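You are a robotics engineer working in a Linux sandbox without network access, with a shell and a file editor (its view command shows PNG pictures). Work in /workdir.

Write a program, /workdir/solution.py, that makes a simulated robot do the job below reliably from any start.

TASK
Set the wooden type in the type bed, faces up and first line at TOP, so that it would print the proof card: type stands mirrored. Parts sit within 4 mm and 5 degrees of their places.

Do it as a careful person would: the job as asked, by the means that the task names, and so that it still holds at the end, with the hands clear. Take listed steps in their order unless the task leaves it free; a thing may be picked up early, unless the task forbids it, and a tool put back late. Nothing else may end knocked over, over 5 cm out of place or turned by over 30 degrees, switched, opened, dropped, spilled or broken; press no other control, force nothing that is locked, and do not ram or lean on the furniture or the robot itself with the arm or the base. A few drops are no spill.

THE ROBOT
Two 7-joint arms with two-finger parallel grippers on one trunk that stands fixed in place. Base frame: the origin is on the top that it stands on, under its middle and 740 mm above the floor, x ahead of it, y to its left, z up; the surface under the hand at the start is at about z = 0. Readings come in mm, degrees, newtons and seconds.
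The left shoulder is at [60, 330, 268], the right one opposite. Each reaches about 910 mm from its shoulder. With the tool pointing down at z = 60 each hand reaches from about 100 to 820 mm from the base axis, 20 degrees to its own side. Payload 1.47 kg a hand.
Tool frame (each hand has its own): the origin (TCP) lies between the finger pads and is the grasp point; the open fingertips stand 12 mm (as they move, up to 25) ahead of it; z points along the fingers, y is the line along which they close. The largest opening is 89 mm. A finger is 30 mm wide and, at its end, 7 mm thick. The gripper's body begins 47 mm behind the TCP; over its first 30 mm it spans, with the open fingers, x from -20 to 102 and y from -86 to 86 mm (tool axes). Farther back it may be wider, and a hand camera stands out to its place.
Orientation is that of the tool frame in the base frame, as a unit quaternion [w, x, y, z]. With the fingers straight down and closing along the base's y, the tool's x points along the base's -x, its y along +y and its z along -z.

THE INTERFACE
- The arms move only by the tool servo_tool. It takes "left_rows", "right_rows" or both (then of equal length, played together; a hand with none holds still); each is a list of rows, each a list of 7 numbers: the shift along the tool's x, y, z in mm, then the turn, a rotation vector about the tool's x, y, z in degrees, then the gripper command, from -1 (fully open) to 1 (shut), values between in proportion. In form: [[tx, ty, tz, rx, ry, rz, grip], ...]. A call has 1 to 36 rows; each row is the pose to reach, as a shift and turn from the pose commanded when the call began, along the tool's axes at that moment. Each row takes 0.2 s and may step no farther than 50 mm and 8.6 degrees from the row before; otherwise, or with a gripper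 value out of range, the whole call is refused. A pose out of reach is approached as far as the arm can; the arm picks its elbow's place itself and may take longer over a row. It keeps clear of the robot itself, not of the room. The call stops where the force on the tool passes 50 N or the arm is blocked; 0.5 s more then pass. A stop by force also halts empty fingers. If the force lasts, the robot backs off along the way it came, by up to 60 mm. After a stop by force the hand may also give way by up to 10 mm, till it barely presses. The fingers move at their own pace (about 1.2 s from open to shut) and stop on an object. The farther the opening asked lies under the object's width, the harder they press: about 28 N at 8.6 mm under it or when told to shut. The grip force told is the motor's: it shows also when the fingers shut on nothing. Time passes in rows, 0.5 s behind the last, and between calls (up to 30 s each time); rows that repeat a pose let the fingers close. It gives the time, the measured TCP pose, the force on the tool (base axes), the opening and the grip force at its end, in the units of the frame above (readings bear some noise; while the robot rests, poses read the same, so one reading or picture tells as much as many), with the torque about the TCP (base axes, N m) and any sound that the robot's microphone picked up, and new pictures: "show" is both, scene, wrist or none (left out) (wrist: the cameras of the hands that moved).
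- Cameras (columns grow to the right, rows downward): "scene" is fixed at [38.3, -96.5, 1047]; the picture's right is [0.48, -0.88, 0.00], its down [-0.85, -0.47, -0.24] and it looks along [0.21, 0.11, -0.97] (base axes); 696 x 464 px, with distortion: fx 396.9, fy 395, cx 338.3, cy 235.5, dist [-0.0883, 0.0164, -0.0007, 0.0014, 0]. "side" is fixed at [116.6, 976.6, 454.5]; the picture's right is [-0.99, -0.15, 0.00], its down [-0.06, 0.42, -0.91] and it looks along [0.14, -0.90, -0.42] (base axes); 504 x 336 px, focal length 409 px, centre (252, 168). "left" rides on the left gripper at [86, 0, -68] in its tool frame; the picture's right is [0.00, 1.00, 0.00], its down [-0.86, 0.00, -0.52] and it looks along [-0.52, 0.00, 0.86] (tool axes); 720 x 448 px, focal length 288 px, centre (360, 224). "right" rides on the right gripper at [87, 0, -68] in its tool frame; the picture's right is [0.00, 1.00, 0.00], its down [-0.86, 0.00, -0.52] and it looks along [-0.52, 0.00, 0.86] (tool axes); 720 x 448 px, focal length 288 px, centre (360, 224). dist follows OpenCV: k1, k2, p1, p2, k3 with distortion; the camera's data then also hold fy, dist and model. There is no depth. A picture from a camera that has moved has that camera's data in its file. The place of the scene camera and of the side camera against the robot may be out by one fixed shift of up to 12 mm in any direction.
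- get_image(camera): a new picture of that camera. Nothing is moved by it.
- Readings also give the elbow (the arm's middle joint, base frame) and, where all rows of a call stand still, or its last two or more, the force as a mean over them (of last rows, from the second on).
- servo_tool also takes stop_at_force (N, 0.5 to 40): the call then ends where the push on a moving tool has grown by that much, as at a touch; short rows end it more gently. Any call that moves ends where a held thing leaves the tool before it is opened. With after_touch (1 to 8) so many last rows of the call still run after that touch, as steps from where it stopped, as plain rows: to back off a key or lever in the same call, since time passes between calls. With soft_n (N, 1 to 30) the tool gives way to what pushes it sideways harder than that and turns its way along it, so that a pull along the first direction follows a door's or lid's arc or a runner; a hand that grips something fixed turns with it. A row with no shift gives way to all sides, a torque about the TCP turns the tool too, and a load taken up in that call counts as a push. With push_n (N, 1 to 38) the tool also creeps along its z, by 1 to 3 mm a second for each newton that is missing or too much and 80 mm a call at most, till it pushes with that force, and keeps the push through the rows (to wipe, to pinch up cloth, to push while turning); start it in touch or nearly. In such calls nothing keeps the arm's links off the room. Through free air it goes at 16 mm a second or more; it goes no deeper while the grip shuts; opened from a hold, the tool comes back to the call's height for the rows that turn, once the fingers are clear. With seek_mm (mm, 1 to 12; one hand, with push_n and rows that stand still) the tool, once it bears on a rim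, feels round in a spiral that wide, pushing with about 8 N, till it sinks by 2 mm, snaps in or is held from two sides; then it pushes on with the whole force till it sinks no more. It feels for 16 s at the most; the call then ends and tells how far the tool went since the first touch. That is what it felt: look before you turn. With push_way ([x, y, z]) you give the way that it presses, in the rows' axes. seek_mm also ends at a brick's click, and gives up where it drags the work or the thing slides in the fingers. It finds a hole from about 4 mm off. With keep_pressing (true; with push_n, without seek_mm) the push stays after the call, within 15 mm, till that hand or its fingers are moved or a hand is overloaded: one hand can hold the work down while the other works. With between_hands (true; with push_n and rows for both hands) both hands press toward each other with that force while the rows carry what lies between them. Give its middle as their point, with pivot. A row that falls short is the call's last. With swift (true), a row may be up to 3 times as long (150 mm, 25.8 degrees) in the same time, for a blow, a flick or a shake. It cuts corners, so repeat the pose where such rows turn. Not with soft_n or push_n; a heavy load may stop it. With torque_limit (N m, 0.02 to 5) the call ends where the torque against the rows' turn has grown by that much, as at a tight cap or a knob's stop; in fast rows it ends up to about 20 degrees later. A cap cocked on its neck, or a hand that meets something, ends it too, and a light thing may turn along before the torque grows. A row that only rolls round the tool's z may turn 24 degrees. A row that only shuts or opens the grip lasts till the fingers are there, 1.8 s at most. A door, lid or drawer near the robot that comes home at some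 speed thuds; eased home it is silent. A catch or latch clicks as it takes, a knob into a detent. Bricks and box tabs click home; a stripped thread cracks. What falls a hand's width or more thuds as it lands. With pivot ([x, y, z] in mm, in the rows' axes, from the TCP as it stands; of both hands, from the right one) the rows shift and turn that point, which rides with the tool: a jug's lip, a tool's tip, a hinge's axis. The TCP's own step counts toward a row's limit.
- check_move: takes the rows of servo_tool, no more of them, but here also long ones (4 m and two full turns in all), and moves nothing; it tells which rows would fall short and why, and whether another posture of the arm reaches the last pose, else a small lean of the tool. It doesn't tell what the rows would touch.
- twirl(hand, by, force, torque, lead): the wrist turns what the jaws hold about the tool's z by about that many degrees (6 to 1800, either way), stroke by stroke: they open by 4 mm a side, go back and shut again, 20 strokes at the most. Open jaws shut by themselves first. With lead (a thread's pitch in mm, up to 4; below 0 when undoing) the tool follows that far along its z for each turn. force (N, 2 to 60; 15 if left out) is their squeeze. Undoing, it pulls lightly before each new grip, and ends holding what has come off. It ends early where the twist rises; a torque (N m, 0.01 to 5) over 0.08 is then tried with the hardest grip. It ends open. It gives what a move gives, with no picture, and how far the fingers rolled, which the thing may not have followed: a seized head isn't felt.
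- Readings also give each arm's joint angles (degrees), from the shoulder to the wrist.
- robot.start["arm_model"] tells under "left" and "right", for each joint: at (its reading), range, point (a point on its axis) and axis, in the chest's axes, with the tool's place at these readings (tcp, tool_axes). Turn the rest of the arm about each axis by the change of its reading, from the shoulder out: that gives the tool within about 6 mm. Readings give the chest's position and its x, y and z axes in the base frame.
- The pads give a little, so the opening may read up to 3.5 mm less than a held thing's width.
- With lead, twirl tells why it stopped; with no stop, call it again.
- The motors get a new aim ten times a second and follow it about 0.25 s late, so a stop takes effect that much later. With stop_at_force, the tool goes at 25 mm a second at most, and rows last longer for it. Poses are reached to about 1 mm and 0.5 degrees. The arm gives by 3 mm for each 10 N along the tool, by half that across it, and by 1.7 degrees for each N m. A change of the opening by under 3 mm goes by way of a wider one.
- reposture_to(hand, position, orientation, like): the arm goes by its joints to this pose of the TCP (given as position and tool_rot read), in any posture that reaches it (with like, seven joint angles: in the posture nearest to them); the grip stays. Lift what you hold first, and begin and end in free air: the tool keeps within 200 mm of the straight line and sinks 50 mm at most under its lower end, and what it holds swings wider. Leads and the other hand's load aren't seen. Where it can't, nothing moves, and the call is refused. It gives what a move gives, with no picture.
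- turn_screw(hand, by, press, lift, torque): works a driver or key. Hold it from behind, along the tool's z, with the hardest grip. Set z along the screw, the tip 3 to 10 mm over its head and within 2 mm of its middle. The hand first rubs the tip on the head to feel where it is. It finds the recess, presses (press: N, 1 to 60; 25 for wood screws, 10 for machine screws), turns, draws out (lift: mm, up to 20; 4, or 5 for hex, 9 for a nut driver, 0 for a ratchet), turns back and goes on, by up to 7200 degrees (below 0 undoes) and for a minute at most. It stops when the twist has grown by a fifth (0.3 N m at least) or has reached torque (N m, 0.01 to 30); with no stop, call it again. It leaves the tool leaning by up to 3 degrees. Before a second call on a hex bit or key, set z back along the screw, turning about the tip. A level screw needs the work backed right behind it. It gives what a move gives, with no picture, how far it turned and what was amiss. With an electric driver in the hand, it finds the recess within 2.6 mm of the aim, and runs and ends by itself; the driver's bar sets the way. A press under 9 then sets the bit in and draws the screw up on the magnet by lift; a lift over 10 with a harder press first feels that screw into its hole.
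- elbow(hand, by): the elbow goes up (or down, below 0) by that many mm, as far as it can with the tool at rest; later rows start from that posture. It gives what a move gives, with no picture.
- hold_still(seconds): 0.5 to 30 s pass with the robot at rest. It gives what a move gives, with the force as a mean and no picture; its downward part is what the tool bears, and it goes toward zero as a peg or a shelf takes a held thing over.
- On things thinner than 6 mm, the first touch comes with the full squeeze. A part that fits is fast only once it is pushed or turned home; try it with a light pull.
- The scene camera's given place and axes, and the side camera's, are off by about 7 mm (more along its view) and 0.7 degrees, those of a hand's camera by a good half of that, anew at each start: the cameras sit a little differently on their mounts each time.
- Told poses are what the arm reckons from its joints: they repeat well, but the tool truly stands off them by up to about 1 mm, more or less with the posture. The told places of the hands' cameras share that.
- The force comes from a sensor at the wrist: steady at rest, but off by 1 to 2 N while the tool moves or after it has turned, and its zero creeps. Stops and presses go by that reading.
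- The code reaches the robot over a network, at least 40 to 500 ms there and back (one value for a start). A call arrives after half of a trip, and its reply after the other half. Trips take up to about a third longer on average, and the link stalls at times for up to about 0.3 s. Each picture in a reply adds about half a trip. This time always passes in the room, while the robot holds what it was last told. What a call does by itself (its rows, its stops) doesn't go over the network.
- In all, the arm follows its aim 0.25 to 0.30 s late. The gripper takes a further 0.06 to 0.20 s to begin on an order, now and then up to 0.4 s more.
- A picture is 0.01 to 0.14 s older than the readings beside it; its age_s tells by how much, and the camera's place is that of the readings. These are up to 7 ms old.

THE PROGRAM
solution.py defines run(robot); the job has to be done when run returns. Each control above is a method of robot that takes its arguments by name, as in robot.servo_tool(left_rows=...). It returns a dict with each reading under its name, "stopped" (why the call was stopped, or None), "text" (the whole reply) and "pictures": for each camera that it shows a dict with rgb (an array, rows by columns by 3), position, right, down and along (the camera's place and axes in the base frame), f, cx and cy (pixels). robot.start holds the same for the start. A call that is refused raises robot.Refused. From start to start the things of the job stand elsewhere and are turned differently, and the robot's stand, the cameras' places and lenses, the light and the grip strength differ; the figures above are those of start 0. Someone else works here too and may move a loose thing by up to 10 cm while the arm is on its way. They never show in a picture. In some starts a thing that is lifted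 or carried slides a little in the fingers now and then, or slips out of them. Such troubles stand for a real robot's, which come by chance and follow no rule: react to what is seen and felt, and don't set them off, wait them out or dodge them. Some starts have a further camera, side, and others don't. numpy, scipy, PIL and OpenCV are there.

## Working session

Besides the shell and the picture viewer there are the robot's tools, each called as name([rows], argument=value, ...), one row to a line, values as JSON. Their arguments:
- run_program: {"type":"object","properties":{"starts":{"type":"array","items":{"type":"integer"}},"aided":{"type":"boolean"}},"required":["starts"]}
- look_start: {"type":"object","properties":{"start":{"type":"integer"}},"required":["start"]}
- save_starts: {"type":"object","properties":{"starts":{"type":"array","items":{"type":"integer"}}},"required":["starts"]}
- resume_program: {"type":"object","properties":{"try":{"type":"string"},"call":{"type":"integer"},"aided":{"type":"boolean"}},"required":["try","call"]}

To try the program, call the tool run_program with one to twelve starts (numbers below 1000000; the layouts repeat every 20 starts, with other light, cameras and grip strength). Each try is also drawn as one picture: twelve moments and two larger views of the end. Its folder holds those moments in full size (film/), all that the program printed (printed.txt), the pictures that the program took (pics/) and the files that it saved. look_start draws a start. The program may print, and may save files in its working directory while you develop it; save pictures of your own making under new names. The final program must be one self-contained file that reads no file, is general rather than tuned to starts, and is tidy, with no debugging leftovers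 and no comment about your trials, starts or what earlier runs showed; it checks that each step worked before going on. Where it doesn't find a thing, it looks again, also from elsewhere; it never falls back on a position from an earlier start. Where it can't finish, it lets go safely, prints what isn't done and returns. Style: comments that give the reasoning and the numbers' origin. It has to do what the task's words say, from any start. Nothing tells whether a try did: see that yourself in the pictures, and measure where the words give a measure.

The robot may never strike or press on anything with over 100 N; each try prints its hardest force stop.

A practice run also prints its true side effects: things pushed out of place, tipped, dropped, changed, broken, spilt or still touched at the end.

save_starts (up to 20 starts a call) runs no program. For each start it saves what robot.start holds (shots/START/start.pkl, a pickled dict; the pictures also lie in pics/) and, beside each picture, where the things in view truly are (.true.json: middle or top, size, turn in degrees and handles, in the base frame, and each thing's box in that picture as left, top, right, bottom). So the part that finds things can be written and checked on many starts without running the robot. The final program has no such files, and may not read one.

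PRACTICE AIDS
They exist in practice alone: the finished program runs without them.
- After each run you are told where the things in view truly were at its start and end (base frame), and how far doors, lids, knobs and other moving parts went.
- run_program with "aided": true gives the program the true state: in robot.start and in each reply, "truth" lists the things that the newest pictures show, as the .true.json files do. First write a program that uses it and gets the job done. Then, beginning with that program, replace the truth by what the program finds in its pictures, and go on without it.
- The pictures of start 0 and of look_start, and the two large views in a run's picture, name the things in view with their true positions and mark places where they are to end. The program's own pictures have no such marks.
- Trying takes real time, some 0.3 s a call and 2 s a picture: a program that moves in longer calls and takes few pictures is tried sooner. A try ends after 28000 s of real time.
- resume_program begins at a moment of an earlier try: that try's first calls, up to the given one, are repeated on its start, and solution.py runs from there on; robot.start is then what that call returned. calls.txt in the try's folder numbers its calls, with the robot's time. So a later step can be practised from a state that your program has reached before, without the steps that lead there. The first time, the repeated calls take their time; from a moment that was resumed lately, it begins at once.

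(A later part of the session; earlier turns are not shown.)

```bash
cd /workdir; cat src/3_arm.py
```

```text
# ---------------------------------------------------------------- the robot

# robot.start['arm_model'] with all joints turned to zero: each joint's offset
# from the one before.  They turn about z and y by turns.  The left arm is the
# right one mirrored, so its z joints read with the other sign.
SHOULDER = np.array([60.0, -330.0, 268.0])
JOINT_OFFSETS = np.array([(0, 0, 0), (0, 0, 0), (0, 0, 0), (52.5, 0, 293), (-77.5, 0, 342.5), (0, 0, 0), (-76, 0, 97)])
TOOL_LENGTH = 150.0
# The joints' ranges less a reserve: near an end the arm swings its elbow out by itself.
JOINT_RANGES = np.array([(-163, 163), (-108, 110), (-163, 163), (35, 177), (-163, 163), (8, 168), (-163, 163)])
FULL_OPENING = 89.0
FINGER_HALF_WIDTH = 15.0
HAND_CAMERA = np.array([86.0, 0.0, -68.0])


def within_range(joints):
    return ((joints > JOINT_RANGES[:, 0]) & (joints < JOINT_RANGES[:, 1])).all()


def beads(*capsules):
    """Balls (x, y, z, radius) strung along capsules given as (from, to, radius)."""
    return np.array([(*p, r) for a, b, r in capsules
                     for p in np.linspace(a, b, int(np.ceil(norm(np.subtract(b, a)) / r)) + 1)], float)


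# The right arm's links in their joints' frames, and the camera mast between
# the arms, from their silhouettes in the fixed cameras.  The bulge round the
# column's foot is the space that check_move keeps the hand out of.
LINKS = {
    0: beads(((0, 0, -150), (0, 0, 0), 53), ((0, 0, -268), (0, 0, -268), 62), ((-60, 0, -232), (-85, 0, -232), 26),
             ((-25, 0, -207), (16, 0, -207), 63)),
    2: beads(((0, 72, 0), (0, 72, 125), 49), ((0, 0, 120), (0, 0, 230), 48)),
    4: beads(((0, 20, 0), (0, -75, 0), 47), ((-77, -70, 85), (-77, -70, 85), 46), ((-77, 0, 85), (-77, 0, 185), 45)),
    5: beads(((0, -40, -115), (0, -72, -80), 32), ((0, -72, -50), (0, -68, 0), 30)),
    6: beads(((0, -55, 0), (0, 22, 0), 39), ((-38, 10, 0), (-38, 10, 0), 40), ((-76, 0, 0), (-76, 0, 90), 39)),
}
MAST = beads(((0, 0, 10), (0, 0, 70), 45), ((-85, 0, 102), (48, 0, 102), 24), ((-15, 0, 110), (-150, 0, 740), 26))


def tip_ahead(opening):
    """How far the fingertips stand ahead of the TCP, by touching the table at these openings."""
    return np.interp(opening, (0, 18, 36, 49, 67, 89), (24.3, 25.0, 24.5, 23.1, 19.4, 12.3))


@cache
def hand_balls(opening):
    """Balls that fill the hand, in the tool's frame."""
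    tip = tip_ahead(opening)
    parts = [((0, -25, -72), (0, 25, -72), 24), ((0, -20, -100), (0, 20, -100), 32), ((0, -8, -130), (0, 8, -130), 38),
             ((55, 0, -103), (55, 0, -103), 12), ((86, 0, -82), (86, 0, -82), 22)]
    for side in (1, -1):
        for thickness, back in ((7, 3.5), (7, 10), (12, 21), (13, 32)):
            x, y = FINGER_HALF_WIDTH - thickness / 2, side * (opening + thickness) / 2
            parts.append(((-x, y, tip - back), (x, y, tip - back), thickness / 2))
        parts.append(((0, side * (opening / 2 + 10), tip - 48), (0, side * (opening / 2 + 25), -60), 16))
    return beads(*parts)


def carry(balls, R, p):
    """Balls moved by one frame or by a stack of frames."""
    centres = balls[:, :3] @ np.swapaxes(R, -1, -2) + p[..., None, :]
    return np.concatenate([centres, np.broadcast_to(balls[:, 3:], centres.shape[:-1] + (1,))], -1)


def ball_gap(a, b):
    a, b = a[..., :, None, :], b[..., None, :, :]
    return (norm(a[..., :3] - b[..., :3]) - a[..., 3] - b[..., 3]).min()


def pointing_down(yaw, pitch=0.0):
    """The tool's axes with its camera toward yaw; a pitch above 0 lowers the camera's side."""
    return turn(2, yaw) @ turn(0, 180) @ turn(1, -pitch)


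def between(a, b, mm, degrees=8.0):
    """Poses on the straight way from a (left out) to b, in steps of at most this size."""
    distance, angle = a.gap(b)
    count = int(max(distance / mm, angle / degrees)) + 1
    rotvec = to_rotvec(a.R.T @ b.R)
    return [Pose(a.R @ from_rotvec(rotvec * t), a.p + (b.p - a.p) * t) for t in np.arange(1, count + 1) / count]


class Arm:
    """One arm: its geometry, and its moves in terms of poses in the base frame."""

    def __init__(self, robot, name, readings):
        self.robot, self.name, self.readings = robot, name, readings
        self.side = 1 if name == 'left' else -1
        self.shoulder = SHOULDER * (1, -self.side, 1)
        self.signs = np.array([-self.side, 1] * 3 + [-self.side])
        self.links = {k: balls * (1, -self.side, 1, 1) for k, balls in LINKS.items()}
        self.aim = self.tool            # rows count from the commanded pose, which isn't told
        self.opening = FULL_OPENING
        self.mount = None               # how the camera really sits, once that is measured
        self.rest = self.from_polar(300, 78 * self.side, 290)       # out of the scene camera's way
        self.parked = self.balls()      # where it stands while the other arm works
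        self.held = None                # the block in the fingers, with its pose in the tool's frame

    @property
    def tool(self):
        w, *xyz = self.readings[self.name + '_tool_rot']
        return Pose(Rotation.from_quat([*xyz, w]).as_matrix(), self.readings[self.name + '_position'])

    @property
    def width(self):
        return self.readings[self.name + '_width']

    @property
    def joints(self):
        return self.readings[self.name + '_joint angles'] * self.signs

    def distance(self, points):
        """How far points lie from the arm's column."""
        return norm((points - self.shoulder)[..., :2])

    def link_balls(self, joints):
        R, p = np.eye(3), self.shoulder
        balls = {0: carry(self.links[0], R, p)}
        for k, offset in enumerate(JOINT_OFFSETS, 1):
            p = p + R @ offset
            R = R @ turn(2 if k % 2 else 1, joints[..., k - 1])
            if k in self.links:
                balls[k] = carry(self.links[k], R, p)
        return balls

    def balls(self):
        """The whole arm as it stands."""
        tool = self.tool
        return np.vstack([*self.link_balls(self.joints).values(), carry(hand_balls(round(self.width)), tool.R, tool.p)])

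    def postures(self, tools):
        """For each tool pose the joint angles with the elbow on top; NaN where it is out of reach.

        The last joint's angle fixes the wrist, and all else follows in closed
        form; the angle that leaves the elbow's axis level is taken.
        """
        q7 = np.arange(-180, 180, 3.0)
        R6 = np.array([t.R for t in tools])[:, None] @ turn(2, 180 - q7)
        wrist = np.array([t.p for t in tools])[:, None] - self.shoulder - R6 @ (JOINT_OFFSETS[6] + Z * TOOL_LENGTH)
        upper, fore = JOINT_OFFSETS[3:5]
        straight = np.arctan2(upper[0], upper[2]) - np.arctan2(fore[0], fore[2])
        with np.errstate(invalid='ignore'):
            q4 = straight + np.arccos((norm(wrist) ** 2 - upper @ upper - fore @ fore) / (2 * norm(upper) * norm(fore)))
            in_forearm = upper @ turn(1, np.degrees(q4)) + fore
            in_hand = np.einsum('...ij,...i->...j', R6, wrist)
            q5 = np.arcsin(-in_hand[..., 1] / in_forearm[..., 0])
        q6 = (np.arctan2(in_forearm[..., 0] * np.cos(q5), in_forearm[..., 2])
              - np.arctan2(in_hand[..., 0], in_hand[..., 2]))
        R3 = R6 @ turn(1, -np.degrees(q6)) @ turn(2, -np.degrees(q5)) @ turn(1, -np.degrees(q4))
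        # With the elbow's axis level, joint 3 is at zero and joints 1 and 2 can be read off the upper arm.
        q1 = np.arctan2(-R3[..., 0, 1], R3[..., 1, 1])
        q2 = np.arctan2(-R3[..., 2, 0], R3[..., 2, 2])
        joints = wrap(np.degrees(np.stack([q1, q2, 0 * q1, q4, q5, q6, 0 * q1 + np.radians(q7)], -1)))
        elbow_under = (np.cross(wrist, R3[..., 1])[..., 2] < 0) | np.isnan(q5)
        swing = np.where(elbow_under, 9, abs(R3[..., 2, 1]) + 0.02 * abs(q5))
        best = joints[np.arange(len(tools)), swing.argmin(1)]
        return np.where(swing.min(1, keepdims=True) < 0.15, best, np.nan)

    def to_polar(self, tool):
        """A pose as seen from the arm's column: reach, bearing, height, twist and lean (two numbers).

        Moving evenly in these numbers goes round the column and never turns the wrist past its end.
        """
        way = tool.p - self.shoulder
        bearing = heading(way)
        R = turn(2, -bearing) @ tool.R
        lean = turn_onto(-Z, R[:, 2])
        twist = heading(from_rotvec(-lean) @ R[:, 0])
        q7 = self.joints[6] if tool is self.aim else np.nan_to_num(self.postures([tool])[0, 6])
        return np.array([norm(way[:2]), bearing, tool.p[2], wrap(twist + q7) - q7, *lean[:2]])

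    def from_polar(self, reach, bearing, height, twist=0.0, lean_x=0.0, lean_y=0.0):
        R = turn(2, bearing)
        return Pose(R @ from_rotvec([lean_x, lean_y, 0]) @ pointing_down(twist),
                    self.shoulder * (1, 1, 0) + R @ (reach, 0, height))

    def polar_path(self, corners):
        """Poses through polar corners, well under a row's 50 mm and 8.6 degrees apart."""
        path = []
        for a, b in zip(corners, corners[1:]):
            d = b - a
            mm = norm(np.array([d[0], np.radians(d[1]) * max(a[0], b[0]), d[2]]))
            lean = np.radians(max(norm(a[4:]), norm(b[4:])))
            degrees = np.hypot(abs(d[1] + d[3]) + abs(d[1]) * lean, norm(d[4:]) * (1 + lean))
            if mm > 0.5 or degrees > 0.5:
                count = int(max(mm / 36, degrees / 7.8)) + 1
                path += [self.from_polar(*(a + d * k / count)) for k in range(1, count + 1)]
                path.append(path[-1])       # the arm lags by a row and would cut the corner
        return path or [self.from_polar(*corners[-1])]

    def _rows(self, path):
        rows = [np.zeros(7)]
        for step in (self.aim.inv @ tool for tool in path):
            # Past half a turn the rotation vector has to go on growing, not jump to the other way round.
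            short = to_rotvec(step.R)
            rotvec = min(short, short - 360 * unit(short), key=lambda v: norm(v - rows[-1][3:6]))
            rows.append(np.r_[step.p, rotvec, np.clip(1 - 2 * self.opening / FULL_OPENING, -1, 1)])
        return np.array(rows[1:])

    def _note(self, reply, aim):
        self.readings.update(reply)
        distance, angle = self.tool.gap(aim)
        arrived = not reply['stopped'] and distance < 6 and angle < 3
        self.aim = aim if arrived else self.tool
        return arrived

    def follow(self, path, **limits):
        """Run through tool poses; False if the arm was stopped or fell short."""
        while path:
            rows = self._rows(path[:36])
            # Far from the call's first pose a small turn changes the rotation vector by much.
            count = 1 + np.argmax(np.r_[norm(np.diff(rows[:, 3:6], axis=0)) > 8.5, True])
            reply = self.robot.servo_tool(**{self.name + '_rows': rows[:count].tolist()}, **limits)
            if not self._note(reply, path[count - 1]):
                return False
            path = path[count:]
        return True

    def can_follow(self, path):
        """Whether the robot itself finds the path in reach and clear of its own body."""
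        every = int(np.ceil(len(path) / 36))
        reply = self.robot.check_move(**{self.name + '_rows': self._rows(path)[::-every][::-1].tolist()})
        return 'fall short' not in reply['text']

    def go(self, tool, mm=25.0, degrees=8.0, **limits):
        return self.follow(between(self.aim, tool, mm, degrees) + [tool], **limits)

    def rise_to(self, height, mm=12.0):
        self.go(self.aim.shifted(Z * max(height - self.aim.p[2], 0)), mm)
        self.correct_aim()

    def correct_aim(self):
        """After a stop the commanded pose is only known to 2 mm.  In free air the tool shows it, but for sticking joints."""
        miss = self.aim.inv @ self.tool
        six = np.r_[miss.p, to_rotvec(miss.R)]
        self.aim = self.aim @ Pose.step(six - six.clip(-0.3, 0.3))

    def set_opening(self, opening):
        """Move the fingers; they take 0.2 s for 15 mm, and up to 0.6 s to begin."""
        self.opening = opening
        self.follow([self.aim] * 4)

    def raise_elbow(self):
        """Bring the elbow back on top, as all plans assume; it sinks to one side as the arm swings round."""
        if abs(self.postures([self.aim])[0] - self.joints)[4:].max() > 14:
            self._note(self.robot.elbow(hand=self.name, by=100), self.aim)

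    def straighten(self):
        """Undo what the posture has drifted; only for use well above the table."""
        wanted = self.postures([self.aim])[0]
        if abs(wanted - self.joints).max() > 15:
            *xyz, w = Rotation.from_matrix(self.aim.R).as_quat().tolist()
            try:
                self._note(self.robot.reposture_to(hand=self.name, position=self.aim.p.tolist(), orientation=[w, *xyz],
                                                   like=(wanted * self.signs).tolist()), self.aim)
            except self.robot.Refused:
                pass        # the present posture still serves, and every path is checked beforehand

    def picture(self):
        tool, width = self.tool, self.width
        fingers = [(tool @ Pose(p=(0, side * (width / 2 + y), tip_ahead(width) - z)), np.array(half))
                   for side in (1, -1) for y, z, half in ((6, 20, (16, 6, 21)), (16, 62, (20, 16, 38)))]
        if self.held:
            fingers.append((tool @ self.held.pose, self.held.half + 3))
        return View(self.robot.get_image(camera=self.name)['pictures'][self.name], self.mount or Pose(), fingers)
```

```bash
cd /workdir; cat src/4_job.py
```

```text
# ----------------------------------------------------------------- planning

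FAR = 620.0             # from its column the arm is nearly straight, and less sure
HOVER = 42.0            # over a grip: the block then shows ahead of the fingertips
# How far the fingertips go past a block's middle.  At LEVEL they stay 2 mm over the
# rim when the block is home; at SHALLOW they pass over the rim beside a block on the table.
DEEP, LEVEL, SHALLOW = 6.0, 1.6, -4.0


class Place:
    """Where one letter belongs.  It is pushed along the line toward push (-1, 1, or 0 for the last one)."""

    def __init__(self, sort, line, x, push):
        self.sort, self.line, self.push = sort, line, push
        self.pose = Pose.flat(x, LINE_Y[line], FLOOR_Z + BODY / 2)


def lay_out(line, text):
    """A line's places from left to right.  Type stands mirrored, so the text runs from right to left.

    Blocks are packed toward both ends, which leaves all of the spare room to
    the last one.  That is the widest, so that the fingers fit between its neighbours.
    """
    sorts = text[::-1]
    push = np.sign(np.arange(len(sorts)) - np.argmax([WIDTH[sort] for sort in sorts]))
    middles = letter_middles(sorts) + push * SLOT_SPARE / 2
    return [Place(sort, line, x, int(way)) for sort, x, way in zip(sorts, middles, push)]


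def lean_in(sort, middle, way, play, rim):
    """A block's poses for entering a gap, first against the wall that lies this way from its middle.

    The gap is wider than the block by play, and its walls end at the height rim.
    The leading lower edge dips 4 mm into the gap, 2.5 mm from its wall, while the
    other edge stays 2.4 mm over the rim; that allows for errors of about 2 mm.
    """
    half = abs(way) @ half_size(sort)
    slant = np.degrees(np.arcsin(6.4 / (2 * half)))

    def edge_at(past_wall, over_rim, tilt):
        edge = middle * (1, 1, 0) + way * (half + play / 2 + past_wall) + Z * (rim + over_rim)
        return Pose(from_rotvec(np.cross(Z, way) * tilt), edge) @ Pose(p=Z * BODY / 2 - way * half)

    # Aiming 1 mm past the wall makes sure of touching it, with about 3 N.
    return [edge_at(-2.5, 3, slant), edge_at(-2.5, -4, slant), edge_at(0.4, -4, slant),
            edge_at(1, -4.5, 0), edge_at(-play / 2, -6, 0)]


class Grip:
    """A way to take a block: the pads on the two sides across one of its axes.

    shift is the fingers' offset along the pads, and play their distance from it while open.
    """

    def __init__(self, arm, block, axis, flip, pitch=0.0, depth=LEVEL, shift=0.0, play=6.0):
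        self.arm, self.block = arm, block
        middle, half = block.box
        self.width = 2 * half[axis]
        self.opening = self.width + 2 * play
        y = flip * middle.R[:, axis]
        x = unit(np.cross(Z, y))
        z = np.cross(x, y)
        R = np.c_[x, y, z] @ turn(1, -pitch)
        # A pitched finger leads with a corner, which is kept at the depth and near the block's middle.
        tips = middle.p + z * (depth - FINGER_HALF_WIDTH * abs(np.sin(np.radians(pitch)))) + x * (shift - pitch / 6)
        self.tool = Pose(R, tips - R[:, 2] * tip_ahead(self.width))
        # Beside the column the hand comes in on a slant, under the bulge round its foot.
        self.hover = self.tool.shifted(-z * HOVER + x * pitch / 3 * (arm.distance(middle.p) < 140))
        self.held = Block(block.sort, self.tool.inv @ block.pose)
        self.place = None       # where it is to be set, or
        self.up = None          # the block's own direction that is to point up on the table
        self.allow = 0.0        # the least slack that it was planned with


class Room:
    """What is known of the things on the table, and what an arm may do among them."""

    def __init__(self, arms):
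        self.arms = arms
        self.card = self.bed = None
        self.lines, self.places = (), []
        self.blocks = []
        self.bad_grips, self.bad_spots = [], []     # what was tried in vain

    # ---- what the pictures show

    def hidden(self, view, point, but=None):
        """Whether the robot, the card or a block stands between the camera and a point."""
        sight = np.linspace(point, view.pose.p + 45 * unit(point - view.pose.p), 120)
        if ball_gap(np.c_[sight, np.zeros(len(sight))], np.vstack([MAST] + [arm.balls() for arm in self.arms])) < 3:
            return True
        boxes = view.fingers + [block.box for block in self.blocks if block is not but]
        return card_distance(self.card, sight).min() < 10 or any(box_hides(*b, view.pose.p, point) for b in boxes)

    def looks_at_bed(self, view):
        return view.pose.p[2] < 300 and over_bed(self.bed, view.on_level(view.centre, 0)[0], 10)

    def sight_bed(self, view):
        """The bed's pose as the arm reckons here: its told pose is out by up to 1 mm, with the posture."""
        if not self.looks_at_bed(view):
            return self.bed
        hidden = view.fingers + [(block.pose, block.half + 2.5) for block in self.blocks]
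        local = view.pose.inv @ self.bed
        parts = [(view, bed_relief(self.lines), hidden), (view, BedOutline(), hidden)]
        x = fit_edges(parts, lambda x: [local @ Pose.step(x)] * 2, (1.5, 1.5, 0.7, 0.1, 0.1, 0.4), (6, 4, 2, 2))
        return self.bed @ Pose.step(x)

    def sight_type(self, view):
        """Blocks that were felt or measured to stand flat in a slot, as a picture shows them against the bed's edges.

        No new ones are accepted there: a block that has dropped into a slot may rest on
        the rim, tilted by 13 degrees, and then only seems about 2 mm out of its line.
        """
        if not self.looks_at_bed(view):
            return
        bed = self.sight_bed(view)
        as_seen = bed @ self.bed.inv
        for old in self.blocks:
            if old.face_up and over_bed(self.bed, old.pose.p) and view.grain(old.pose.p) < 1.3 and view.shows(old):
                # It may have been pushed along its line since.
                fits = (fit_block(view, old.sort, as_seen @ old.pose @ Pose(p=X * x)) for x in (0, 3, -3, 6, -6))
                new = next((fit for fit in fits if fit.score > 0.9), None)
                if new and abs(bed.inv(new.pose.p)[1] - LINE_Y).min() < 1.5:
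                    yield Block(new.sort, as_seen.inv @ new.pose, new.grain, new.score)

    def observe(self, view):
        """Bring the list of blocks up to date with a picture, and give those that it showed."""
        seen = find_blocks(view, self.card, self.bed) + list(self.sight_type(view))
        unseen = [old for old in self.blocks if not any(old.overlaps(new) for new in seen)]
        for new in seen:
            rivals = [old for old in self.blocks if old not in seen and old.overlaps(new)]
            if all(new.supersedes(old) for old in rivals):
                self.blocks = [block for block in self.blocks if block not in rivals] + [new]
        for old in unseen:
            uv = view.project(old.pose.p + Z * 4 + grid(5, 5, 2.5))
            bare = view.inside(uv).all() and np.median(sample(view.share(WARM), uv)) < 0.04
            # One too many of a sort means that a block is seen where somebody has moved it to.
            moved = self.surplus(old.sort) > 0 and not over_bed(self.bed, old.pose.p) and any(
                new.sort == old.sort and norm(new.pose.p - old.pose.p) < 120 for new in seen)
            if moved or bare and view.grain(old.pose.p) < max(1.5, old.grain) and not self.hidden(view, old.pose.p, old):
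                self.blocks.remove(old)
        return seen

    def strays(self, view):
        """Points where a picture shows wood or ink that belongs to nothing known, the largest patch first."""
        mask = (sum(view.stuff) > 0.5).astype(np.uint8)
        corners = np.array(list(product((1, -1), repeat=3)))
        for block in self.blocks:
            middle, half = block.box
            local = view.pose.inv(middle(corners * (half + 2.5 * min(view.grain(middle.p), 3))))
            if local[:, 2].min() > 10:
                cv2.fillConvexPoly(mask, cv2.convexHull(view.pixels(local).round().astype(np.int32)), 0)
        mask = cv2.morphologyEx(mask, cv2.MORPH_OPEN, np.ones((3, 3)))
        count, labels, stats, centres = cv2.connectedComponentsWithStats(mask)
        grey = view.share(WARM) < 0.04
        found = []
        for k in range(1, count):
            point = view.on_level(centres[k], RIM_Z)[0]
            pixel = view.pose.inv(point)[2] / view.focal[0]
            area = stats[k, cv2.CC_STAT_AREA] * pixel ** 2
            near = over_table(self.bed, point, -15) and min(arm.distance(point) for arm in self.arms) > 70
            # A block shows 300 to 2200 square mm, less if it lies on others.
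            if not (100 < area < 6000 and near and view.grain(point) < 4):
                continue
            # Patches of the table's edge, the floor or furniture don't have 25 mm of grey table round them.
            if over_bed(self.bed, point, 25) or grey[ring_round(labels == k, 3, 3 + int(25 / pixel))].mean() > 0.7:
                if card_distance(self.card, np.linspace(view.pose.p, point, 200)).min() > 5:
                    found.append((area, point))
        return [point for _, point in sorted(found, key=lambda f: -f[0])]

    # ---- the state of the forme

    def surplus(self, sort):
        known = self.blocks + [arm.held for arm in self.arms if arm.held]
        return sum(block.sort == sort for block in known) - ''.join(self.lines).count(sort)

    def missing(self):
        return [sort for sort in WIDTH for _ in range(-self.surplus(sort))]

    def offset(self, block, place):
        """A block's shift from a place in the bed's axes, and its turn from upright."""
        local = self.bed.inv @ block.pose
        angle = place.pose.gap(local)[1]
        if block.sort in 'HI':      # an H's bar is only 0.2 mm off its middle, which just the closest look shows
            angle = min(angle, place.pose.gap(local @ Pose.flat(0, 0, yaw=180))[1])
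        return local.p - place.pose.p, angle

    def block_at(self, place):
        """The block that stands in the slot about at a place; the next one will push it up."""
        for block in self.blocks:
            if block.sort == place.sort:
                shift, angle = self.offset(block, place)
                if angle < 5 and (abs(shift) < (8, 3.5, 3.5)).all():
                    return block
        return None

    def line_state(self, line):
        """A line's set blocks, its places that can be filled next, and the ends of the gap in it."""
        places, half = self.places[line], slot_length(self.lines[line]) / 2
        done, ready, gap, inner = [], [], [-half, half], {}
        for end, push in enumerate((-1, 1)):
            for place in [p for p in places[::-push] if p.push == push]:
                block = self.block_at(place)
                if not block:
                    ready.append(place)
                    break
                done.append(block)
                inner[end] = block, place
                gap[end] = self.bed.inv(block.pose.p)[0] - push * block.half[0]
        last = next(place for place in places if not place.push)
        if ready:
            return done, ready, gap
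        if self.block_at(last):
            return done + [self.block_at(last)], [], gap
        if gap[1] - gap[0] > WIDTH[last.sort] - 0.5:
            return done, [last], gap
        # The gap is too short, so the neighbour that is more out of place has to be set again.
        block, place = max(inner.values(), key=lambda pair: abs(self.offset(*pair)[0][0]))
        return [b for b in done if b is not block], [place], gap

    def state(self):
        """The blocks that are still loose, and the places that can be filled next."""
        states = [self.line_state(line) for line in range(len(self.lines))]
        done = [block for state in states for block in state[0]]
        return [block for block in self.blocks if block not in done], [p for state in states for p in state[1]]

    # ---- room to move

    def slack(self, arm, tools, opening, held=None, ignore=None):
        """The least room that the arm has to spare at these poses; below 0 it is too close."""
        R, p = np.array([t.R for t in tools]), np.array([t.p for t in tools])
        balls = hand_balls(round(opening))
        if held:
            corners = np.array(list(product((-1, 0, 1), (-1, 0, 1), (-1, 1)))) * (held.box[1] - 3)
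            balls = np.vstack([balls, np.c_[held.box[0](corners), np.full(len(corners), 5)]])
        hand = carry(balls, R, p)
        # The fingertips are known to a millimetre, the hand's bulkier parts to a few.
        reach = hand[..., 3] + np.where(balls[:, 3] < 8, 0.8, 4)
        boxes = [block.box for block in self.blocks if block is not ignore and norm(block.pose.p - p).min() < 200]
        if self.bed:
            middle, half = bed_box(self.bed)
            boxes.append((middle, half + (2.5, 2.5, 0)))        # unlike a block, it doesn't yield to a finger's corner
        gaps = [(hand[..., 2] - reach).min()] + [(box_distance(*box, hand[..., :3]) - reach).min() for box in boxes]
        if min(gaps) < -5:
            return min(gaps)
        joints = arm.postures(tools)
        if not within_range(joints) or (abs(np.diff(joints[:, 6])) > 180).any():
            return -99.0
        links = arm.link_balls(joints)
        wrist = np.concatenate([links[6], links[5]], 1)
        outer = np.concatenate([hand, wrist], 1)
        whole = np.concatenate([outer, links[4]], 1)
        other = next(a for a in self.arms if a is not arm)
        gaps += [ball_gap(outer, links[0]) - 10, ball_gap(outer, links[2]) - 10, ball_gap(whole, MAST) - 10,
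                 ball_gap(whole[:, whole[0, :, 3] > 6], other.parked) - 20, (wrist[..., 2] - wrist[..., 3]).min() - 60]
        if self.bed:        # on the next table, beyond the card, things stand up to 245 mm high
            _, y, z = np.moveaxis(self.bed.inv(whole[..., :3]), -1, 0)
            gaps.append((np.maximum(TABLE_HALF[1] + 40 - y, z - 265) - whole[..., 3]).min())
        if self.card:       # its place is known to about 8 mm
            gaps.append((card_distance(self.card, whole[..., :3]) - whole[..., 3]).min() - 12)
        return min(gaps)

    def route(self, arm, start, goal, opening, held=None, allow=0.0):
        """A clear path between two poses, as low and direct as may be, or None."""
        if self.slack(arm, [goal], opening, held) < allow - 1:
            return None
        a, b = arm.to_polar(start), arm.to_polar(goal)
        # An arm that already stands too close to something may still leave.
        allow = min(allow, max(self.slack(arm, [start], opening, held), -10)) - 1
        for rise, swerve in product((0, 20, 45, 120, 270), (False, True)):
            over_a, over_b = a.copy(), b.copy()
            over_a[2], over_b[2] = np.maximum((a[2], b[2]), min(a[2], b[2]) + rise)
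            out_a, out_b = over_a.copy(), over_b.copy()
            if swerve:      # turn in the open ring between the robot's own body and the card
                for corner in (out_a, out_b):
                    corner[0] = np.clip(corner[0], 280, 380)
                    corner[1] = arm.side * max(arm.side * corner[1], -55)
            path = arm.polar_path([a, over_a, out_a, out_b, over_b, b])
            if self.slack(arm, path, opening, held) >= allow:
                return path
        if arm.rest in (start, goal):
            return None
        out, back = (self.route(arm, *ends, opening, held, allow + 1) for ends in ((start, arm.rest), (arm.rest, goal)))
        return out and back and out + back

    # ---- grips

    def can_grip(self, grip, allow):
        if any(arm is grip.arm and max(tool.gap(grip.tool)) < 6 for arm, tool in self.bad_grips):
            return False
        way_down = [grip.hover] + between(grip.hover, grip.tool, 15)
        # Shut 4 mm a side past the block's width, the pads would show a neighbour that they catch too.
        return (self.slack(grip.arm, way_down, grip.opening, ignore=grip.block) > allow
                and self.slack(grip.arm, [grip.tool], grip.width - 8, ignore=grip.block) > allow)

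    def setting_grips(self, arm, block, place):
        """Grips from which a block can go straight into its place."""
        # The fingers are wider than some blocks, and mustn't stand out over the neighbour.
        beside = self.places[place.line][0 if place.push < 0 else -1] is not place
        shift = max(FINGER_HALF_WIDTH + 2.5 - block.half[0], 0) * place.push * beside
        grips = []
        senses = (1, -1) if block.sort == 'I' else (1,)     # an I is the same upside down
        for (depth, play), flip, sense in product(((LEVEL, 6), (LEVEL, 3.5), (SHALLOW, 5)), (1, -1), senses):
            grip = Grip(arm, block, 1, flip, 0, depth, shift * flip * sense, play)
            grip.held.pose @= Pose(np.diag((sense, sense, 1)))
            grip.place = place
            home = self.bed @ place.pose @ grip.held.pose.inv
            joints = arm.postures([grip.tool, home])
            # Tilting the block into the slot takes a few more degrees of the wrist.
            if within_range(joints) and abs(joints[1, 6]) < 156:
                elsewhere = max(arm.aim.gap(grip.hover)) > 15
                grips.append(((-depth, -play, elsewhere, np.ptp(joints[:, 6])), grip))
        return [grip for _, grip in sorted(grips, key=lambda g: g[0])]

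    def fetching_grips(self, arm, block):
        """Grips to bring a block to open table, first those that turn its face upward, then those that lean least.

        Taken with the hand leaning one way and put down with it leaning the
        other, a block makes a quarter turn.  Toward its camera the hand can
        lean by 40 degrees, away from it by 63.
        """
        rising = block.pose.R[2]
        sides = list(np.vstack([np.eye(3), -np.eye(3)]))
        top = max(sides, key=lambda side: rising @ side)
        ways = []
        for up, axis, flip, pitch in product(sides, (1, 0, 2), (1, -1), (0, 12, -12, 22, -22, 30, -30, 37, -37, -45, -53)):
            if (up is top or up[2] > top[2]) and not up[axis] and abs(rising[axis]) < 0.65:
                x, _, z = Grip(arm, block, axis, flip, pitch).held.pose.R @ up
                last_pitch = heading((-z, -x))
                if -63 < last_pitch < 40:
                    lean = max(pitch, last_pitch, -0.8 * pitch, -0.8 * last_pitch)
                    ways.append(((-up[2], round(lean)), up, axis, flip, pitch))
        for _, up, axis, flip, pitch in sorted(ways, key=lambda way: way[0]):
            cramped = over_bed(self.bed, block.pose.p, 15) or min(arm.distance(block.pose.p), norm(block.pose.p)) < 140
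            shifts = (0, 9, -9) if cramped else (0,)
            if up is not top:       # the fingers' other corner will lead, and has to stay off the table
                shifts = (10 * np.sign(pitch),)
            depths = (DEEP, LEVEL, SHALLOW) if abs(pitch) < 15 else (DEEP, LEVEL)
            for shift, depth, play in product(shifts, depths, (6, 3.5)):
                grip = Grip(arm, block, axis, flip, pitch, depth, shift, play)
                grip.up = up
                yield grip

    def leads_on(self, block, up):
        """Whether some arm could go on with a block that stood so: turn it further, or set it if it is wanted next."""
        arms = [arm for arm in self.arms if arm.distance(block.pose.p) < FAR - 20]
        places = [place for place in self.state()[1] if place.sort == block.sort]
        if not block.face_up:
            grips = (grip for arm in arms for grip in self.fetching_grips(arm, block) if grip.up[2] > up[2])
        elif places:
            grips = (grip for arm, place in product(arms, places) for grip in self.setting_grips(arm, block, place))
        else:
            return True
        return any(self.can_grip(grip, 0) for grip in grips)

    def free_spot(self, arm, start, held, up):
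        """A tool pose that stands the held block on open table near the bed, with its side up on top."""
        spots = self.bed(grid(300, 240, 20)).reshape(-1, 3)
        taken = [block.pose.p for block in self.blocks] + self.bad_spots
        # Room for open fingers all round, and for the whole hand beside the card and the robot.
        room = np.min([box_distance(*bed_box(self.bed), spots) - 50, card_distance(self.card, spots) - 110,
                       -self.card.inv(spots)[:, 1], 320 - norm(spots - self.bed.p), norm(spots) - 210,
                       arm.distance(spots) - 250, 520 - arm.distance(spots)]
                      + [other.distance(spots) - 200 for other in self.arms]
                      + [norm((spots - point)[:, :2]) - 75 for point in taken], axis=0)
        level = from_rotvec(turn_onto(start.R @ held.pose.R @ up, Z)) @ start.R
        level = turn(2, -heading(start.p - arm.shoulder)) @ level
        # A block that is left on its side should face away from the arm, which can then turn it up.
        face = level @ held.pose.R[:, 2]
        twists = sorted((0, 40, -40, 80, -80, 120, -120, 160, -160), key=lambda a: -round((turn(2, a) @ face)[0], 1))
        middle, half = held.box
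        cost = norm(spots - start.p) - 4 * room.clip(max=15) - 30 * room.clip(max=0)
        clear = []
        for spot, twist in product(spots[[k for k in cost.argsort() if room[k] > -20][:100:4]], twists):
            R = turn(2, heading(spot - arm.shoulder) + twist) @ level
            tool = Pose(R, spot + Z * (half @ abs(up)) - R @ middle.p)
            if self.slack(arm, [tool.shifted(Z * HOVER), tool], 2 * half @ abs(middle.R[1]) + 12) > 0:
                if self.leads_on(Block(held.sort, tool @ held.pose), up):
                    return tool
                clear.append(tool)
        return clear[0] if clear else None

    def choose(self, arms, blocks, active):
        """The next grip on one of these loose blocks, or None.

        What has fallen over or lies in the bed comes first.  Then a block that
        can be set straight away, else one that has to be brought into the open.
        """
        loose, ready = self.state()
        astray = [block for block in loose if not block.face_up or over_bed(self.bed, block.pose.p)]
        wanted = [block for block in loose if any(place.sort == block.sort for place in ready)]
        in_the_way = [block for block in loose if any(0 < norm(block.pose.p - b.pose.p) < 55 for b in wanted + astray)]

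        def effort(pair):
            arm, point = pair[0], pair[1].pose.p
            return norm(point - arm.aim.p) + 600 * (arm is not active) + 15 * max(arm.distance(point) - 520, 0)

        def grips(pairs):
            for (arm, block), place in product(pairs, ready):
                covered = any(box_distance(*b.box, self.bed(place.pose.p)) < 30 for b in astray if b is not block)
                if block.sort == place.sort and block.face_up and not covered:
                    yield from self.setting_grips(arm, block, place)
            for arm, block in pairs:
                yield from self.fetching_grips(arm, block)

        # Brushing a loose neighbour by a hair does no harm, if there is no better way.
        for group, allow in ((astray, 0), (astray, -2), (wanted, 0), (wanted, -2), (in_the_way, 0), (astray + wanted, -4)):
            pairs = sorted(product(arms, [block for block in blocks if block in group]), key=effort)
            for far in (False, True):
                for grip in grips([(arm, b) for arm, b in pairs if (arm.distance(b.pose.p) > FAR) == far]):
                    if self.can_grip(grip, allow):
                        if grip.place or self.free_spot(grip.arm, grip.hover, grip.held, grip.up):
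                            grip.allow = allow
                            return grip
        return None
```

```bash
cd /workdir; cat src/5_job.py
```

```text
# ------------------------------------------------------------------ the job

CARRY_Z = 38.0          # of a carried block's foot: 9 mm over the type in the bed


class Unfinished(Exception):
    """The job can't be taken further."""


def named(text):
    return text.replace('*', '(heart)')


class Compositor:
    def __init__(self, robot):
        self.robot = robot
        readings = dict(robot.start)
        self.arms = [Arm(robot, name, readings) for name in ('left', 'right')]
        self.room = Room(self.arms)
        self.scene_mount = Pose()
        self.active = None          # the arm that is out over the table
        self.examined = None        # the block that has just been measured from all sides

    # ---- getting about

    def travel(self, arm, goal, then=(), allow=0.0):
        """Take an arm to a pose by a clear way, if it can also go on through the poses in then."""
        if self.active not in (None, arm):
            self.park(self.active)
        path = self.room.route(arm, arm.aim, goal, max(arm.width, arm.opening), arm.held, allow)
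        if not path or not arm.can_follow(path + list(then)):
            return False
        self.active = arm
        if not arm.follow(path):
            return False
        arm.raise_elbow()
        arm.correct_aim()
        return True

    def park(self, arm):
        self.active = arm
        if not self.travel(arm, arm.rest):
            # Above the card nothing but the robot is in the way, and it keeps clear of itself.
            here = arm.to_polar(arm.aim)
            up = np.array([np.clip(here[0], 250, 600), here[1], max(here[2], 330), *here[3:]])
            arm.follow(arm.polar_path([here, up, arm.to_polar(arm.rest)]))
        if not arm.held and arm.opening < FULL_OPENING:
            arm.set_opening(FULL_OPENING)
        arm.straighten()
        arm.parked = arm.balls()
        self.active = None

    def clear_the_view(self):
        """Park both arms before anything is known, passing over the tallest thing, the card."""
        for arm in sorted(self.arms, key=lambda a: -a.side * a.aim.p[1]):
            arm.rise_to(CARD_HEIGHT + 80, 30)
            self.park(arm)

    # ---- looking

    def scene_view(self):
        if self.active:
            self.park(self.active)
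        return View(self.robot.get_image(camera='scene')['pictures']['scene'], self.scene_mount)

    def look_down(self, arm, point, height, yaw=None, pitch=-8):
        """A picture from straight over a point, or None.  The camera looks back toward the fingers by 31 degrees."""
        R = pointing_down(heading(point - arm.shoulder) if yaw is None else yaw, pitch)
        tool = Pose(R, point * (1, 1, 0) + Z * height - R @ HAND_CAMERA)
        arm.opening = FULL_OPENING
        return arm.picture() if self.travel(arm, tool) else None

    def sweep(self, arm, stations):
        """Pictures from over points given as reach and bearing toward the arm's own side."""
        points = (arm.from_polar(reach, arm.side * bearing, 0).p for reach, bearing in stations)
        bed = self.room.bed
        return filter(None, (self.look_down(arm, p, 330) for p in points if not bed or over_table(bed, p, 130)))

    def bed_views(self, arm):
        """Pictures of the whole bed: along its lines from both ends, then from other sides."""
        for angle in (-90, 90, -45, 45, 0):
            yaw = self.room.bed.yaw + 90 + arm.side * angle
            view = self.look_down(arm, self.room.bed.p + turn(2, yaw) @ X * 30, 190, yaw, -20)
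            if view:
                yield view

    def read_proof(self, scene):
        def views():
            yield scene
            # A hand camera behind the fingers, tipped up to look ahead.
            for y, arm in product((40, -90, 170), self.arms):
                if self.travel(arm, Pose(pointing_down(180 + 10 * arm.side, 30), (320, arm.side * y, 290))):
                    yield arm.picture()

        room = self.room
        found = next(filter(None, map(read_card, views())), None)
        if not found:
            raise Unfinished("the proof card can't be read")
        room.card, room.lines = found
        room.places = [lay_out(line, text) for line, text in enumerate(room.lines)]
        print('The proof reads:', named(' / '.join(room.lines)))

    def locate_bed(self, scene):
        """Find the bed to within 2 cm; gives its pose in the scene camera, if that shows it."""
        def look(view):
            return find_bed(view, self.room.lines, Pose.flat(350, 0), 400, range(0, 360, 4))

        by_scene = look(scene)
        by_hand = (look(view) for arm in self.arms for view in self.sweep(arm, [(520, -45), (450, -15)]))
        self.room.bed = by_scene or next(filter(None, by_hand), None)
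        if not self.room.bed:
            raise Unfinished("the type bed can't be found")
        return by_scene

    def calibrate(self, arm):
        """Measure the bed's place and the camera's mount together, from two sides of the bed."""
        bed, lines = self.room.bed, self.room.lines
        parts = []
        for view in self.bed_views(arm):
            found = find_bed(view, lines, bed, 45, np.r_[-8:9:2, 172:189:2])
            if found:
                bed = found
                parts.append((view, bed_relief(lines), view.fingers))
            if len(parts) == 2:
                break
        else:
            raise Unfinished(f"the {arm.name} hand's camera doesn't find the type bed")
        # The mount is out by about 4 mm and 0.4 degrees.
        x = fit_edges(parts, lambda x: [(view.told @ Pose.step(x)).inv @ bed @ Pose.flat(x[6], x[7], 0, x[8])
                                        for view, *_ in parts],
                      (4, 4, 4, 0.4, 0.4, 0.4, 10, 10, 3), (24, 16, 8, 4, 3, 2))
        arm.mount = Pose.step(x)
        self.room.bed = bed @ Pose.flat(x[6], x[7], 0, x[8])

    def take_stock(self, scene):
        """Note where the scene camera shows the loose things, the card too."""
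        card, lines = read_card(scene) or (None, None)
        if lines == self.room.lines:
            self.room.card = card
        self.room.observe(scene)

    def survey(self):
        self.clear_the_view()
        scene = self.scene_view()
        self.read_proof(scene)
        by_scene = self.locate_bed(scene)
        for arm in sorted(self.arms, key=lambda a: a is not self.active):
            views = list(self.sweep(arm, [(380, 60), (480, 5), (380, -50)]))
            self.calibrate(arm)
            for view in views:
                view.pose = view.told @ arm.mount
                self.room.observe(view)
        if by_scene:
            # The scene camera is out by up to 20 mm on the table; the bed shows by how much.
            self.scene_mount = Pose(p=(self.room.bed.p - by_scene.p) @ scene.told.R)
            scene.pose = scene.told @ self.scene_mount
            self.take_stock(scene)

    def examine(self, point):
        """Measure whatever block lies at a point, and however it lies, from three sides."""
        room = self.room
        arm = min(self.arms, key=lambda a: abs(a.distance(point) - 380) + 150 * (a is not self.active))
        arm.opening = FULL_OPENING
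        views = []
        for twist in (-110, 0, 110, 55, -55, -150, 150):
            R = pointing_down(heading(point - arm.shoulder) + twist)
            tools = (Pose(R, point * (1, 1, 0) + R[:, 0] * back + Z * z) for back, z in ((25, 115), (70, 150), (110, 230)))
            if len(views) < 3 and any(self.travel(arm, tool) for tool in tools):
                views.append(arm.picture())
        for view in views:
            room.observe(view)
            view.pose = room.bed @ room.sight_bed(view).inv @ view.pose
        # A tilted block can pass for a flat one in a single picture, so that isn't gone by.
        for block in room.state()[0]:
            if norm((block.pose.p - point)[:2]) < 20:
                room.blocks.remove(block)
        if len(views) < 2 or not room.missing():
            return
        for radius in (65, 42):
            evidence = [Evidence(view, point, radius, room.bed, room.lines, room.blocks) for view in views]
            _, block = max((fit_fallen(evidence, sort, point, (radius - 35) / 2) for sort in set(room.missing())),
                           key=lambda fit: fit[0])
            point = block.pose.p
        middle, half = block.box
        on_table = abs(middle.p[2] - half @ abs(middle.R[2])) < 6
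        propped = over_bed(room.bed, point, 25) or any(norm(other.pose.p - point) < 55 for other in room.blocks)
        # A block scores about 0.8 against the table and half that against other wood; it can't float.
        if block.score > 0.5 and on_table or block.score > 0.3 and propped:
            self.examined = block.settled(None if propped else 0.0)
            room.blocks.append(self.examined)

    def search(self):
        """Look for missing blocks: under the hand, with the scene camera, then all over; True if one turns up."""
        def views():
            arm = self.active
            if arm:
                yield self.look_down(arm, arm.aim.p + 110 * unit((arm.aim.p - arm.shoulder) * (1, 1, 0)), 270)
            yield self.scene_view()
            for arm in self.arms:
                yield from self.sweep(arm, [(360, 110), (420, 55), (620, 10), (420, 0), (560, -35), (380, -60)])
            yield from self.bed_views(arm)

        room = self.room
        count, tried = len(room.missing()), []
        for block in room.state()[0]:
            block.grain = max(block.grain, 1.4)     # one may have been misread; any fair view now corrects that
        for view in filter(None, views()):
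            room.observe(view)
            for point in room.strays(view)[:3]:
                if len(room.missing()) >= count and all(norm(point - other) > 30 for other in tried):
                    tried.append(point)
                    self.examine(point)
            if len(room.missing()) < count:
                return True
        return False

    def proofread(self):
        """Read the bed from several sides; type that isn't seen to stand where it was left counts as missing."""
        room = self.room
        unseen = [block for block in room.blocks if over_bed(room.bed, block.pose.p)]
        for view in islice(self.bed_views(self.active or self.arms[0]), 3):
            seen = room.observe(view)
            unseen = [old for old in unseen if not any(new.sort == old.sort and new.overlaps(old) for new in seen)]
            if not unseen:
                break
        room.blocks = [block for block in room.blocks if block not in unseen]

    def sight_held(self, arm, view):
        """Measure how the block sits in the fingers, where it may have slid; False if it isn't recognised there."""
        held = arm.held
        spread = (0.5, 0.5, 3, 0.3, 0.001 if held.sort == 'I' else 2, 0.4)     # an I is too narrow to show its pitch
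        fits = [fit_block(view, held.sort, arm.tool @ held.pose.shifted(Z * slide), spread, (5, 3, 2, 1.5))
                for slide in (0, 4, -4, 8, 12)]
        # The ink of set type behind it can make a wrong place match a little better.
        found = next(fit for fit in fits if fit.score > max(other.score for other in fits) - 0.04)
        if found.score < 0.78:
            return False
        # Light and shade change its seeming distance by up to 2 mm, so only its line of sight is believed.
        # On that line it lies where the grip left it, within 0.8 mm, or lower: it slides the way its weight pulls.
        pose, ray = arm.tool.inv @ found.pose, unit(held.pose.p - HAND_CAMERA)
        shift = pose.p - held.pose.p
        shift -= ray * (shift @ ray)
        shift += ray / ray[0] * (np.clip(shift[0], -0.8, 0.8) - shift[0])
        arm.held = Block(held.sort, Pose(pose.R, held.pose.p + shift), score=found.score)
        return True

    # ---- handling

    def approach(self, grip):
        """Go over a block and look at it, since it may have been moved; gives the grip as it is then, or None."""
        arm, room = grip.arm, self.room
        for _ in range(3):
            if arm is self.active and arm.opening > grip.opening + 15:
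                arm.set_opening(grip.opening)
            arm.opening = grip.opening
            if not self.travel(arm, grip.hover, [grip.tool], grip.allow):
                if arm.width > grip.opening + 1:
                    arm.set_opening(grip.opening)
                    continue
                break
            if grip.block is self.examined:
                return grip
            old = grip.block
            if not any(old.overlaps(new) for new in room.observe(arm.picture())):
                if old in room.blocks:      # something is there, but not as it was
                    self.examine(old.pose.p)
                return None
            grip = room.choose([arm], [block for block in room.state()[0] if old.overlaps(block)], arm)
            if not grip or max(arm.aim.gap(grip.hover)) < 10:
                return grip
        room.bad_grips.append((arm, grip.tool))
        return None

    def take(self, grip):
        """Grip a block from the hover over it and lift it; False if it isn't then in the fingers."""
        arm, room = grip.arm, self.room
        self.examined = None
        if abs(arm.width - grip.opening) > 2:
            arm.set_opening(grip.opening)
        way_down = between(arm.aim, grip.hover, 5, 4) + between(grip.hover, grip.tool, 5) + [grip.tool]
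        if arm.follow(way_down, stop_at_force=6):
            arm.set_opening(0)
            # A block that is caught askew only comes square to the pads as it is lifted.
            if grip.width - 4 < arm.width < grip.width + 7:
                room.blocks.remove(grip.block)
                off = (arm.tool.inv @ grip.block.pose).p - grip.held.pose.p
                arm.held = Block(grip.block.sort, grip.held.pose.shifted(off * (1, 0, 1)))
                arm.go(grip.hover, mm=6 if over_bed(room.bed, grip.block.pose.p, 30) else 14)
                return self.still_held(arm)
            arm.set_opening(grip.opening)
        arm.go(grip.hover, mm=10)
        room.bad_grips.append((arm, grip.tool))
        self.examine(grip.block.pose.p)
        return False

    def still_held(self, arm):
        """Whether the fingers still stand as wide as the block; if not they are drawn up clear of it."""
        middle, half = arm.held.box
        if arm.width > 2 * half @ abs(middle.R[1]) - 6:
            return True
        print(f'The {named(arm.held.sort)} has slipped out of the fingers.')
        arm.held = None
        arm.rise_to(90)
        return False

    def release(self, arm, play, ground):
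        """Open, note where the block was left, and rise."""
        block = Block(arm.held.sort, arm.tool @ arm.held.pose, grain=1.0).settled(ground)
        arm.set_opening(arm.width + 2 * play)
        arm.held = None
        self.room.blocks.append(block)
        arm.rise_to(arm.aim.p[2] + HOVER)
        return block

    def put_down(self, arm, up):
        """Stand the held block on open table, feeling for it; a touch that comes too soon is something else."""
        for _ in range(6):
            tool = self.room.free_spot(arm, arm.aim, arm.held, up)
            if not tool:
                break
            hover, near = tool.shifted(Z * HOVER), tool.shifted(Z * 6)
            if self.travel(arm, hover, [tool]) and self.still_held(arm):
                arm.follow(between(hover, near, 5) + between(near, tool.shifted(Z * -5), 1.4), stop_at_force=3.5)
                if arm.tool.p[2] < tool.p[2] + 11 and self.still_held(arm):
                    self.release(arm, 6, 0.0)
                    return
                arm.rise_to(hover.p[2])
            if not (arm.held and self.still_held(arm)):
                return
            self.room.bad_spots.append(tool(arm.held.pose.p))
        raise Unfinished('there is no way to a free spot on the table')

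    def enter(self, arm, tools):
        """Go through the poses of lean_in by feel; True if the block is then between the walls."""
        low, dipped, touching, upright, sunk = tools
        if not arm.follow(between(arm.aim, low, 4, 2.5) + between(low, dipped, 1.2) + [dipped], stop_at_force=7):
            return False
        path = (between(dipped, touching, 1.2) + [touching] + between(touching, upright, 2, 1.8)
                + between(upright, sunk, 1.2) + [sunk])
        # On a rim it would stay 6 mm higher and press with 15 N.
        return arm.follow(path, stop_at_force=10) and arm.tool.p[2] < sunk.p[2] + 3.5

    def put_in(self, arm, place, bed, attempt):
        """Put the held block in from over its place, in the bed as just seen; True if it stands on the floor."""
        room = self.room
        _, ready, gap = room.line_state(place.line)
        if place not in ready:
            return False
        spare = gap[1] - gap[0] - WIDTH[place.sort]
        # It goes in 4 mm short of its neighbour and is then pushed up to it.
        middle = np.array([np.mean(gap) + place.push * max(spare / 2 - 4, 0), LINE_Y[place.line], 0])
        gaps = [(Y, SLOT_WIDTH - DEPTH, RIM_Z)]
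        if not place.push:      # the last block of a line first has to get between its neighbours
            gaps.insert(0, (X, spare, FLOOR_Z + BODY))
        for way, play, rim in gaps:
            ways = [[bed @ pose @ arm.held.pose.inv for pose in lean_in(place.sort, middle, way * side, play, rim)]
                    for side in ((-1, 1), (1, -1))[attempt % 2]]
            clear = [tools for tools in ways if room.slack(arm, [room.bed @ bed.inv @ t for t in tools], arm.width) > -2]
            if not clear or not self.enter(arm, clear[0]):
                return False
        home = bed @ place.pose @ arm.held.pose.inv
        along = bed.R[:, 0] * place.push
        for force in (5, 7):        # rubbing on the slot's wall can end the first push early
            if (home.p - arm.tool.p) @ along > 1.5:
                arm.go(home.shifted(Z * 2 + along * 2), mm=1.2, stop_at_force=force)
        arm.go(arm.aim.shifted(Z * (home.p[2] - 2 - arm.aim.p[2])), mm=1, stop_at_force=5)
        return arm.tool.p[2] < home.p[2] + 4

    def set_block(self, arm, place):
        """Carry the held block to its place, set it, and look whether it stands there."""
        room = self.room
        for attempt in range(3):
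            gap = room.line_state(place.line)[2]
            x = np.mean(gap) + place.push * ((gap[1] - gap[0] - WIDTH[place.sort]) / 2 - 4)
            over = room.bed @ Pose.flat(x, LINE_Y[place.line], CARRY_Z + BODY / 2) @ arm.held.pose.inv
            if self.travel(arm, over):
                view = arm.picture()
                if self.sight_held(arm, view):
                    bed = room.sight_bed(view)
                    room.observe(view)
                    if self.put_in(arm, place, bed, attempt) and self.still_held(arm):
                        block = self.release(arm, 3.5, FLOOR_Z)
                        room.observe(arm.picture())
                        if block in room.blocks:        # a sighting would have replaced it
                            self.proofread()
                        return
                arm.rise_to(over.p[2] + 2, 6)
            if not (arm.held and self.still_held(arm)):
                return
        self.put_down(arm, Z)
        self.proofread()

    def compose(self):
        room = self.room
        absent, proofed, fresh_starts = [], False, 2
        # A block takes a step or two, a fallen one half a dozen.
        for _ in range(9 * len(''.join(room.lines))):
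            while room.missing() not in ([], absent):
                if not self.search():
                    absent = room.missing()
            loose, ready = room.state()
            if not ready:
                if proofed:
                    return
                self.proofread()
                proofed = True
                continue
            grip = room.choose(self.arms, loose, self.active)
            if not grip:
                if not fresh_starts:
                    raise Unfinished("the blocks that are needed next can't be found or reached")
                # Something that is believed may be wrong, so all loose things are looked for anew.
                fresh_starts, absent, room.bad_grips, room.bad_spots = fresh_starts - 1, [], [], []
                scene = self.scene_view()
                room.blocks = [block for block in room.blocks if block not in loose]
                self.take_stock(scene)
            elif self.active not in (None, grip.arm):
                self.take_stock(self.scene_view())
            elif not grip.block.face_up and grip.block is not self.examined:
                self.examine(grip.block.pose.p)
            elif (grip := self.approach(grip)) and self.take(grip):
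                proofed = False
                if grip.place:
                    self.set_block(grip.arm, grip.place)
                else:
                    self.put_down(grip.arm, grip.up)
        raise Unfinished('too many steps went wrong')

    def withdraw(self):
        """Lower what is still held till it touches, let go, and take the hands away."""
        for arm in self.arms:
            if arm.held:
                arm.go(arm.aim.shifted(Z * (20 - arm.aim.p[2])), mm=3, stop_at_force=4)
                self.release(arm, 4, 0.0)
        if self.active:
            self.park(self.active)


def run(robot):
    job = Compositor(robot)
    try:
        job.survey()
        job.compose()
        print('All lines are set and proofread.')
    except Exception as why:        # whatever went wrong, the hands still have to let go and leave
        unset = [f'{named(place.sort)} in line {place.line + 1}' for line in job.room.places for place in line[::-1]
                 if not job.room.block_at(place)]
        print(f'Not finished: {why}. Not set:', ', '.join(unset) or 'anything')
    job.withdraw()
```

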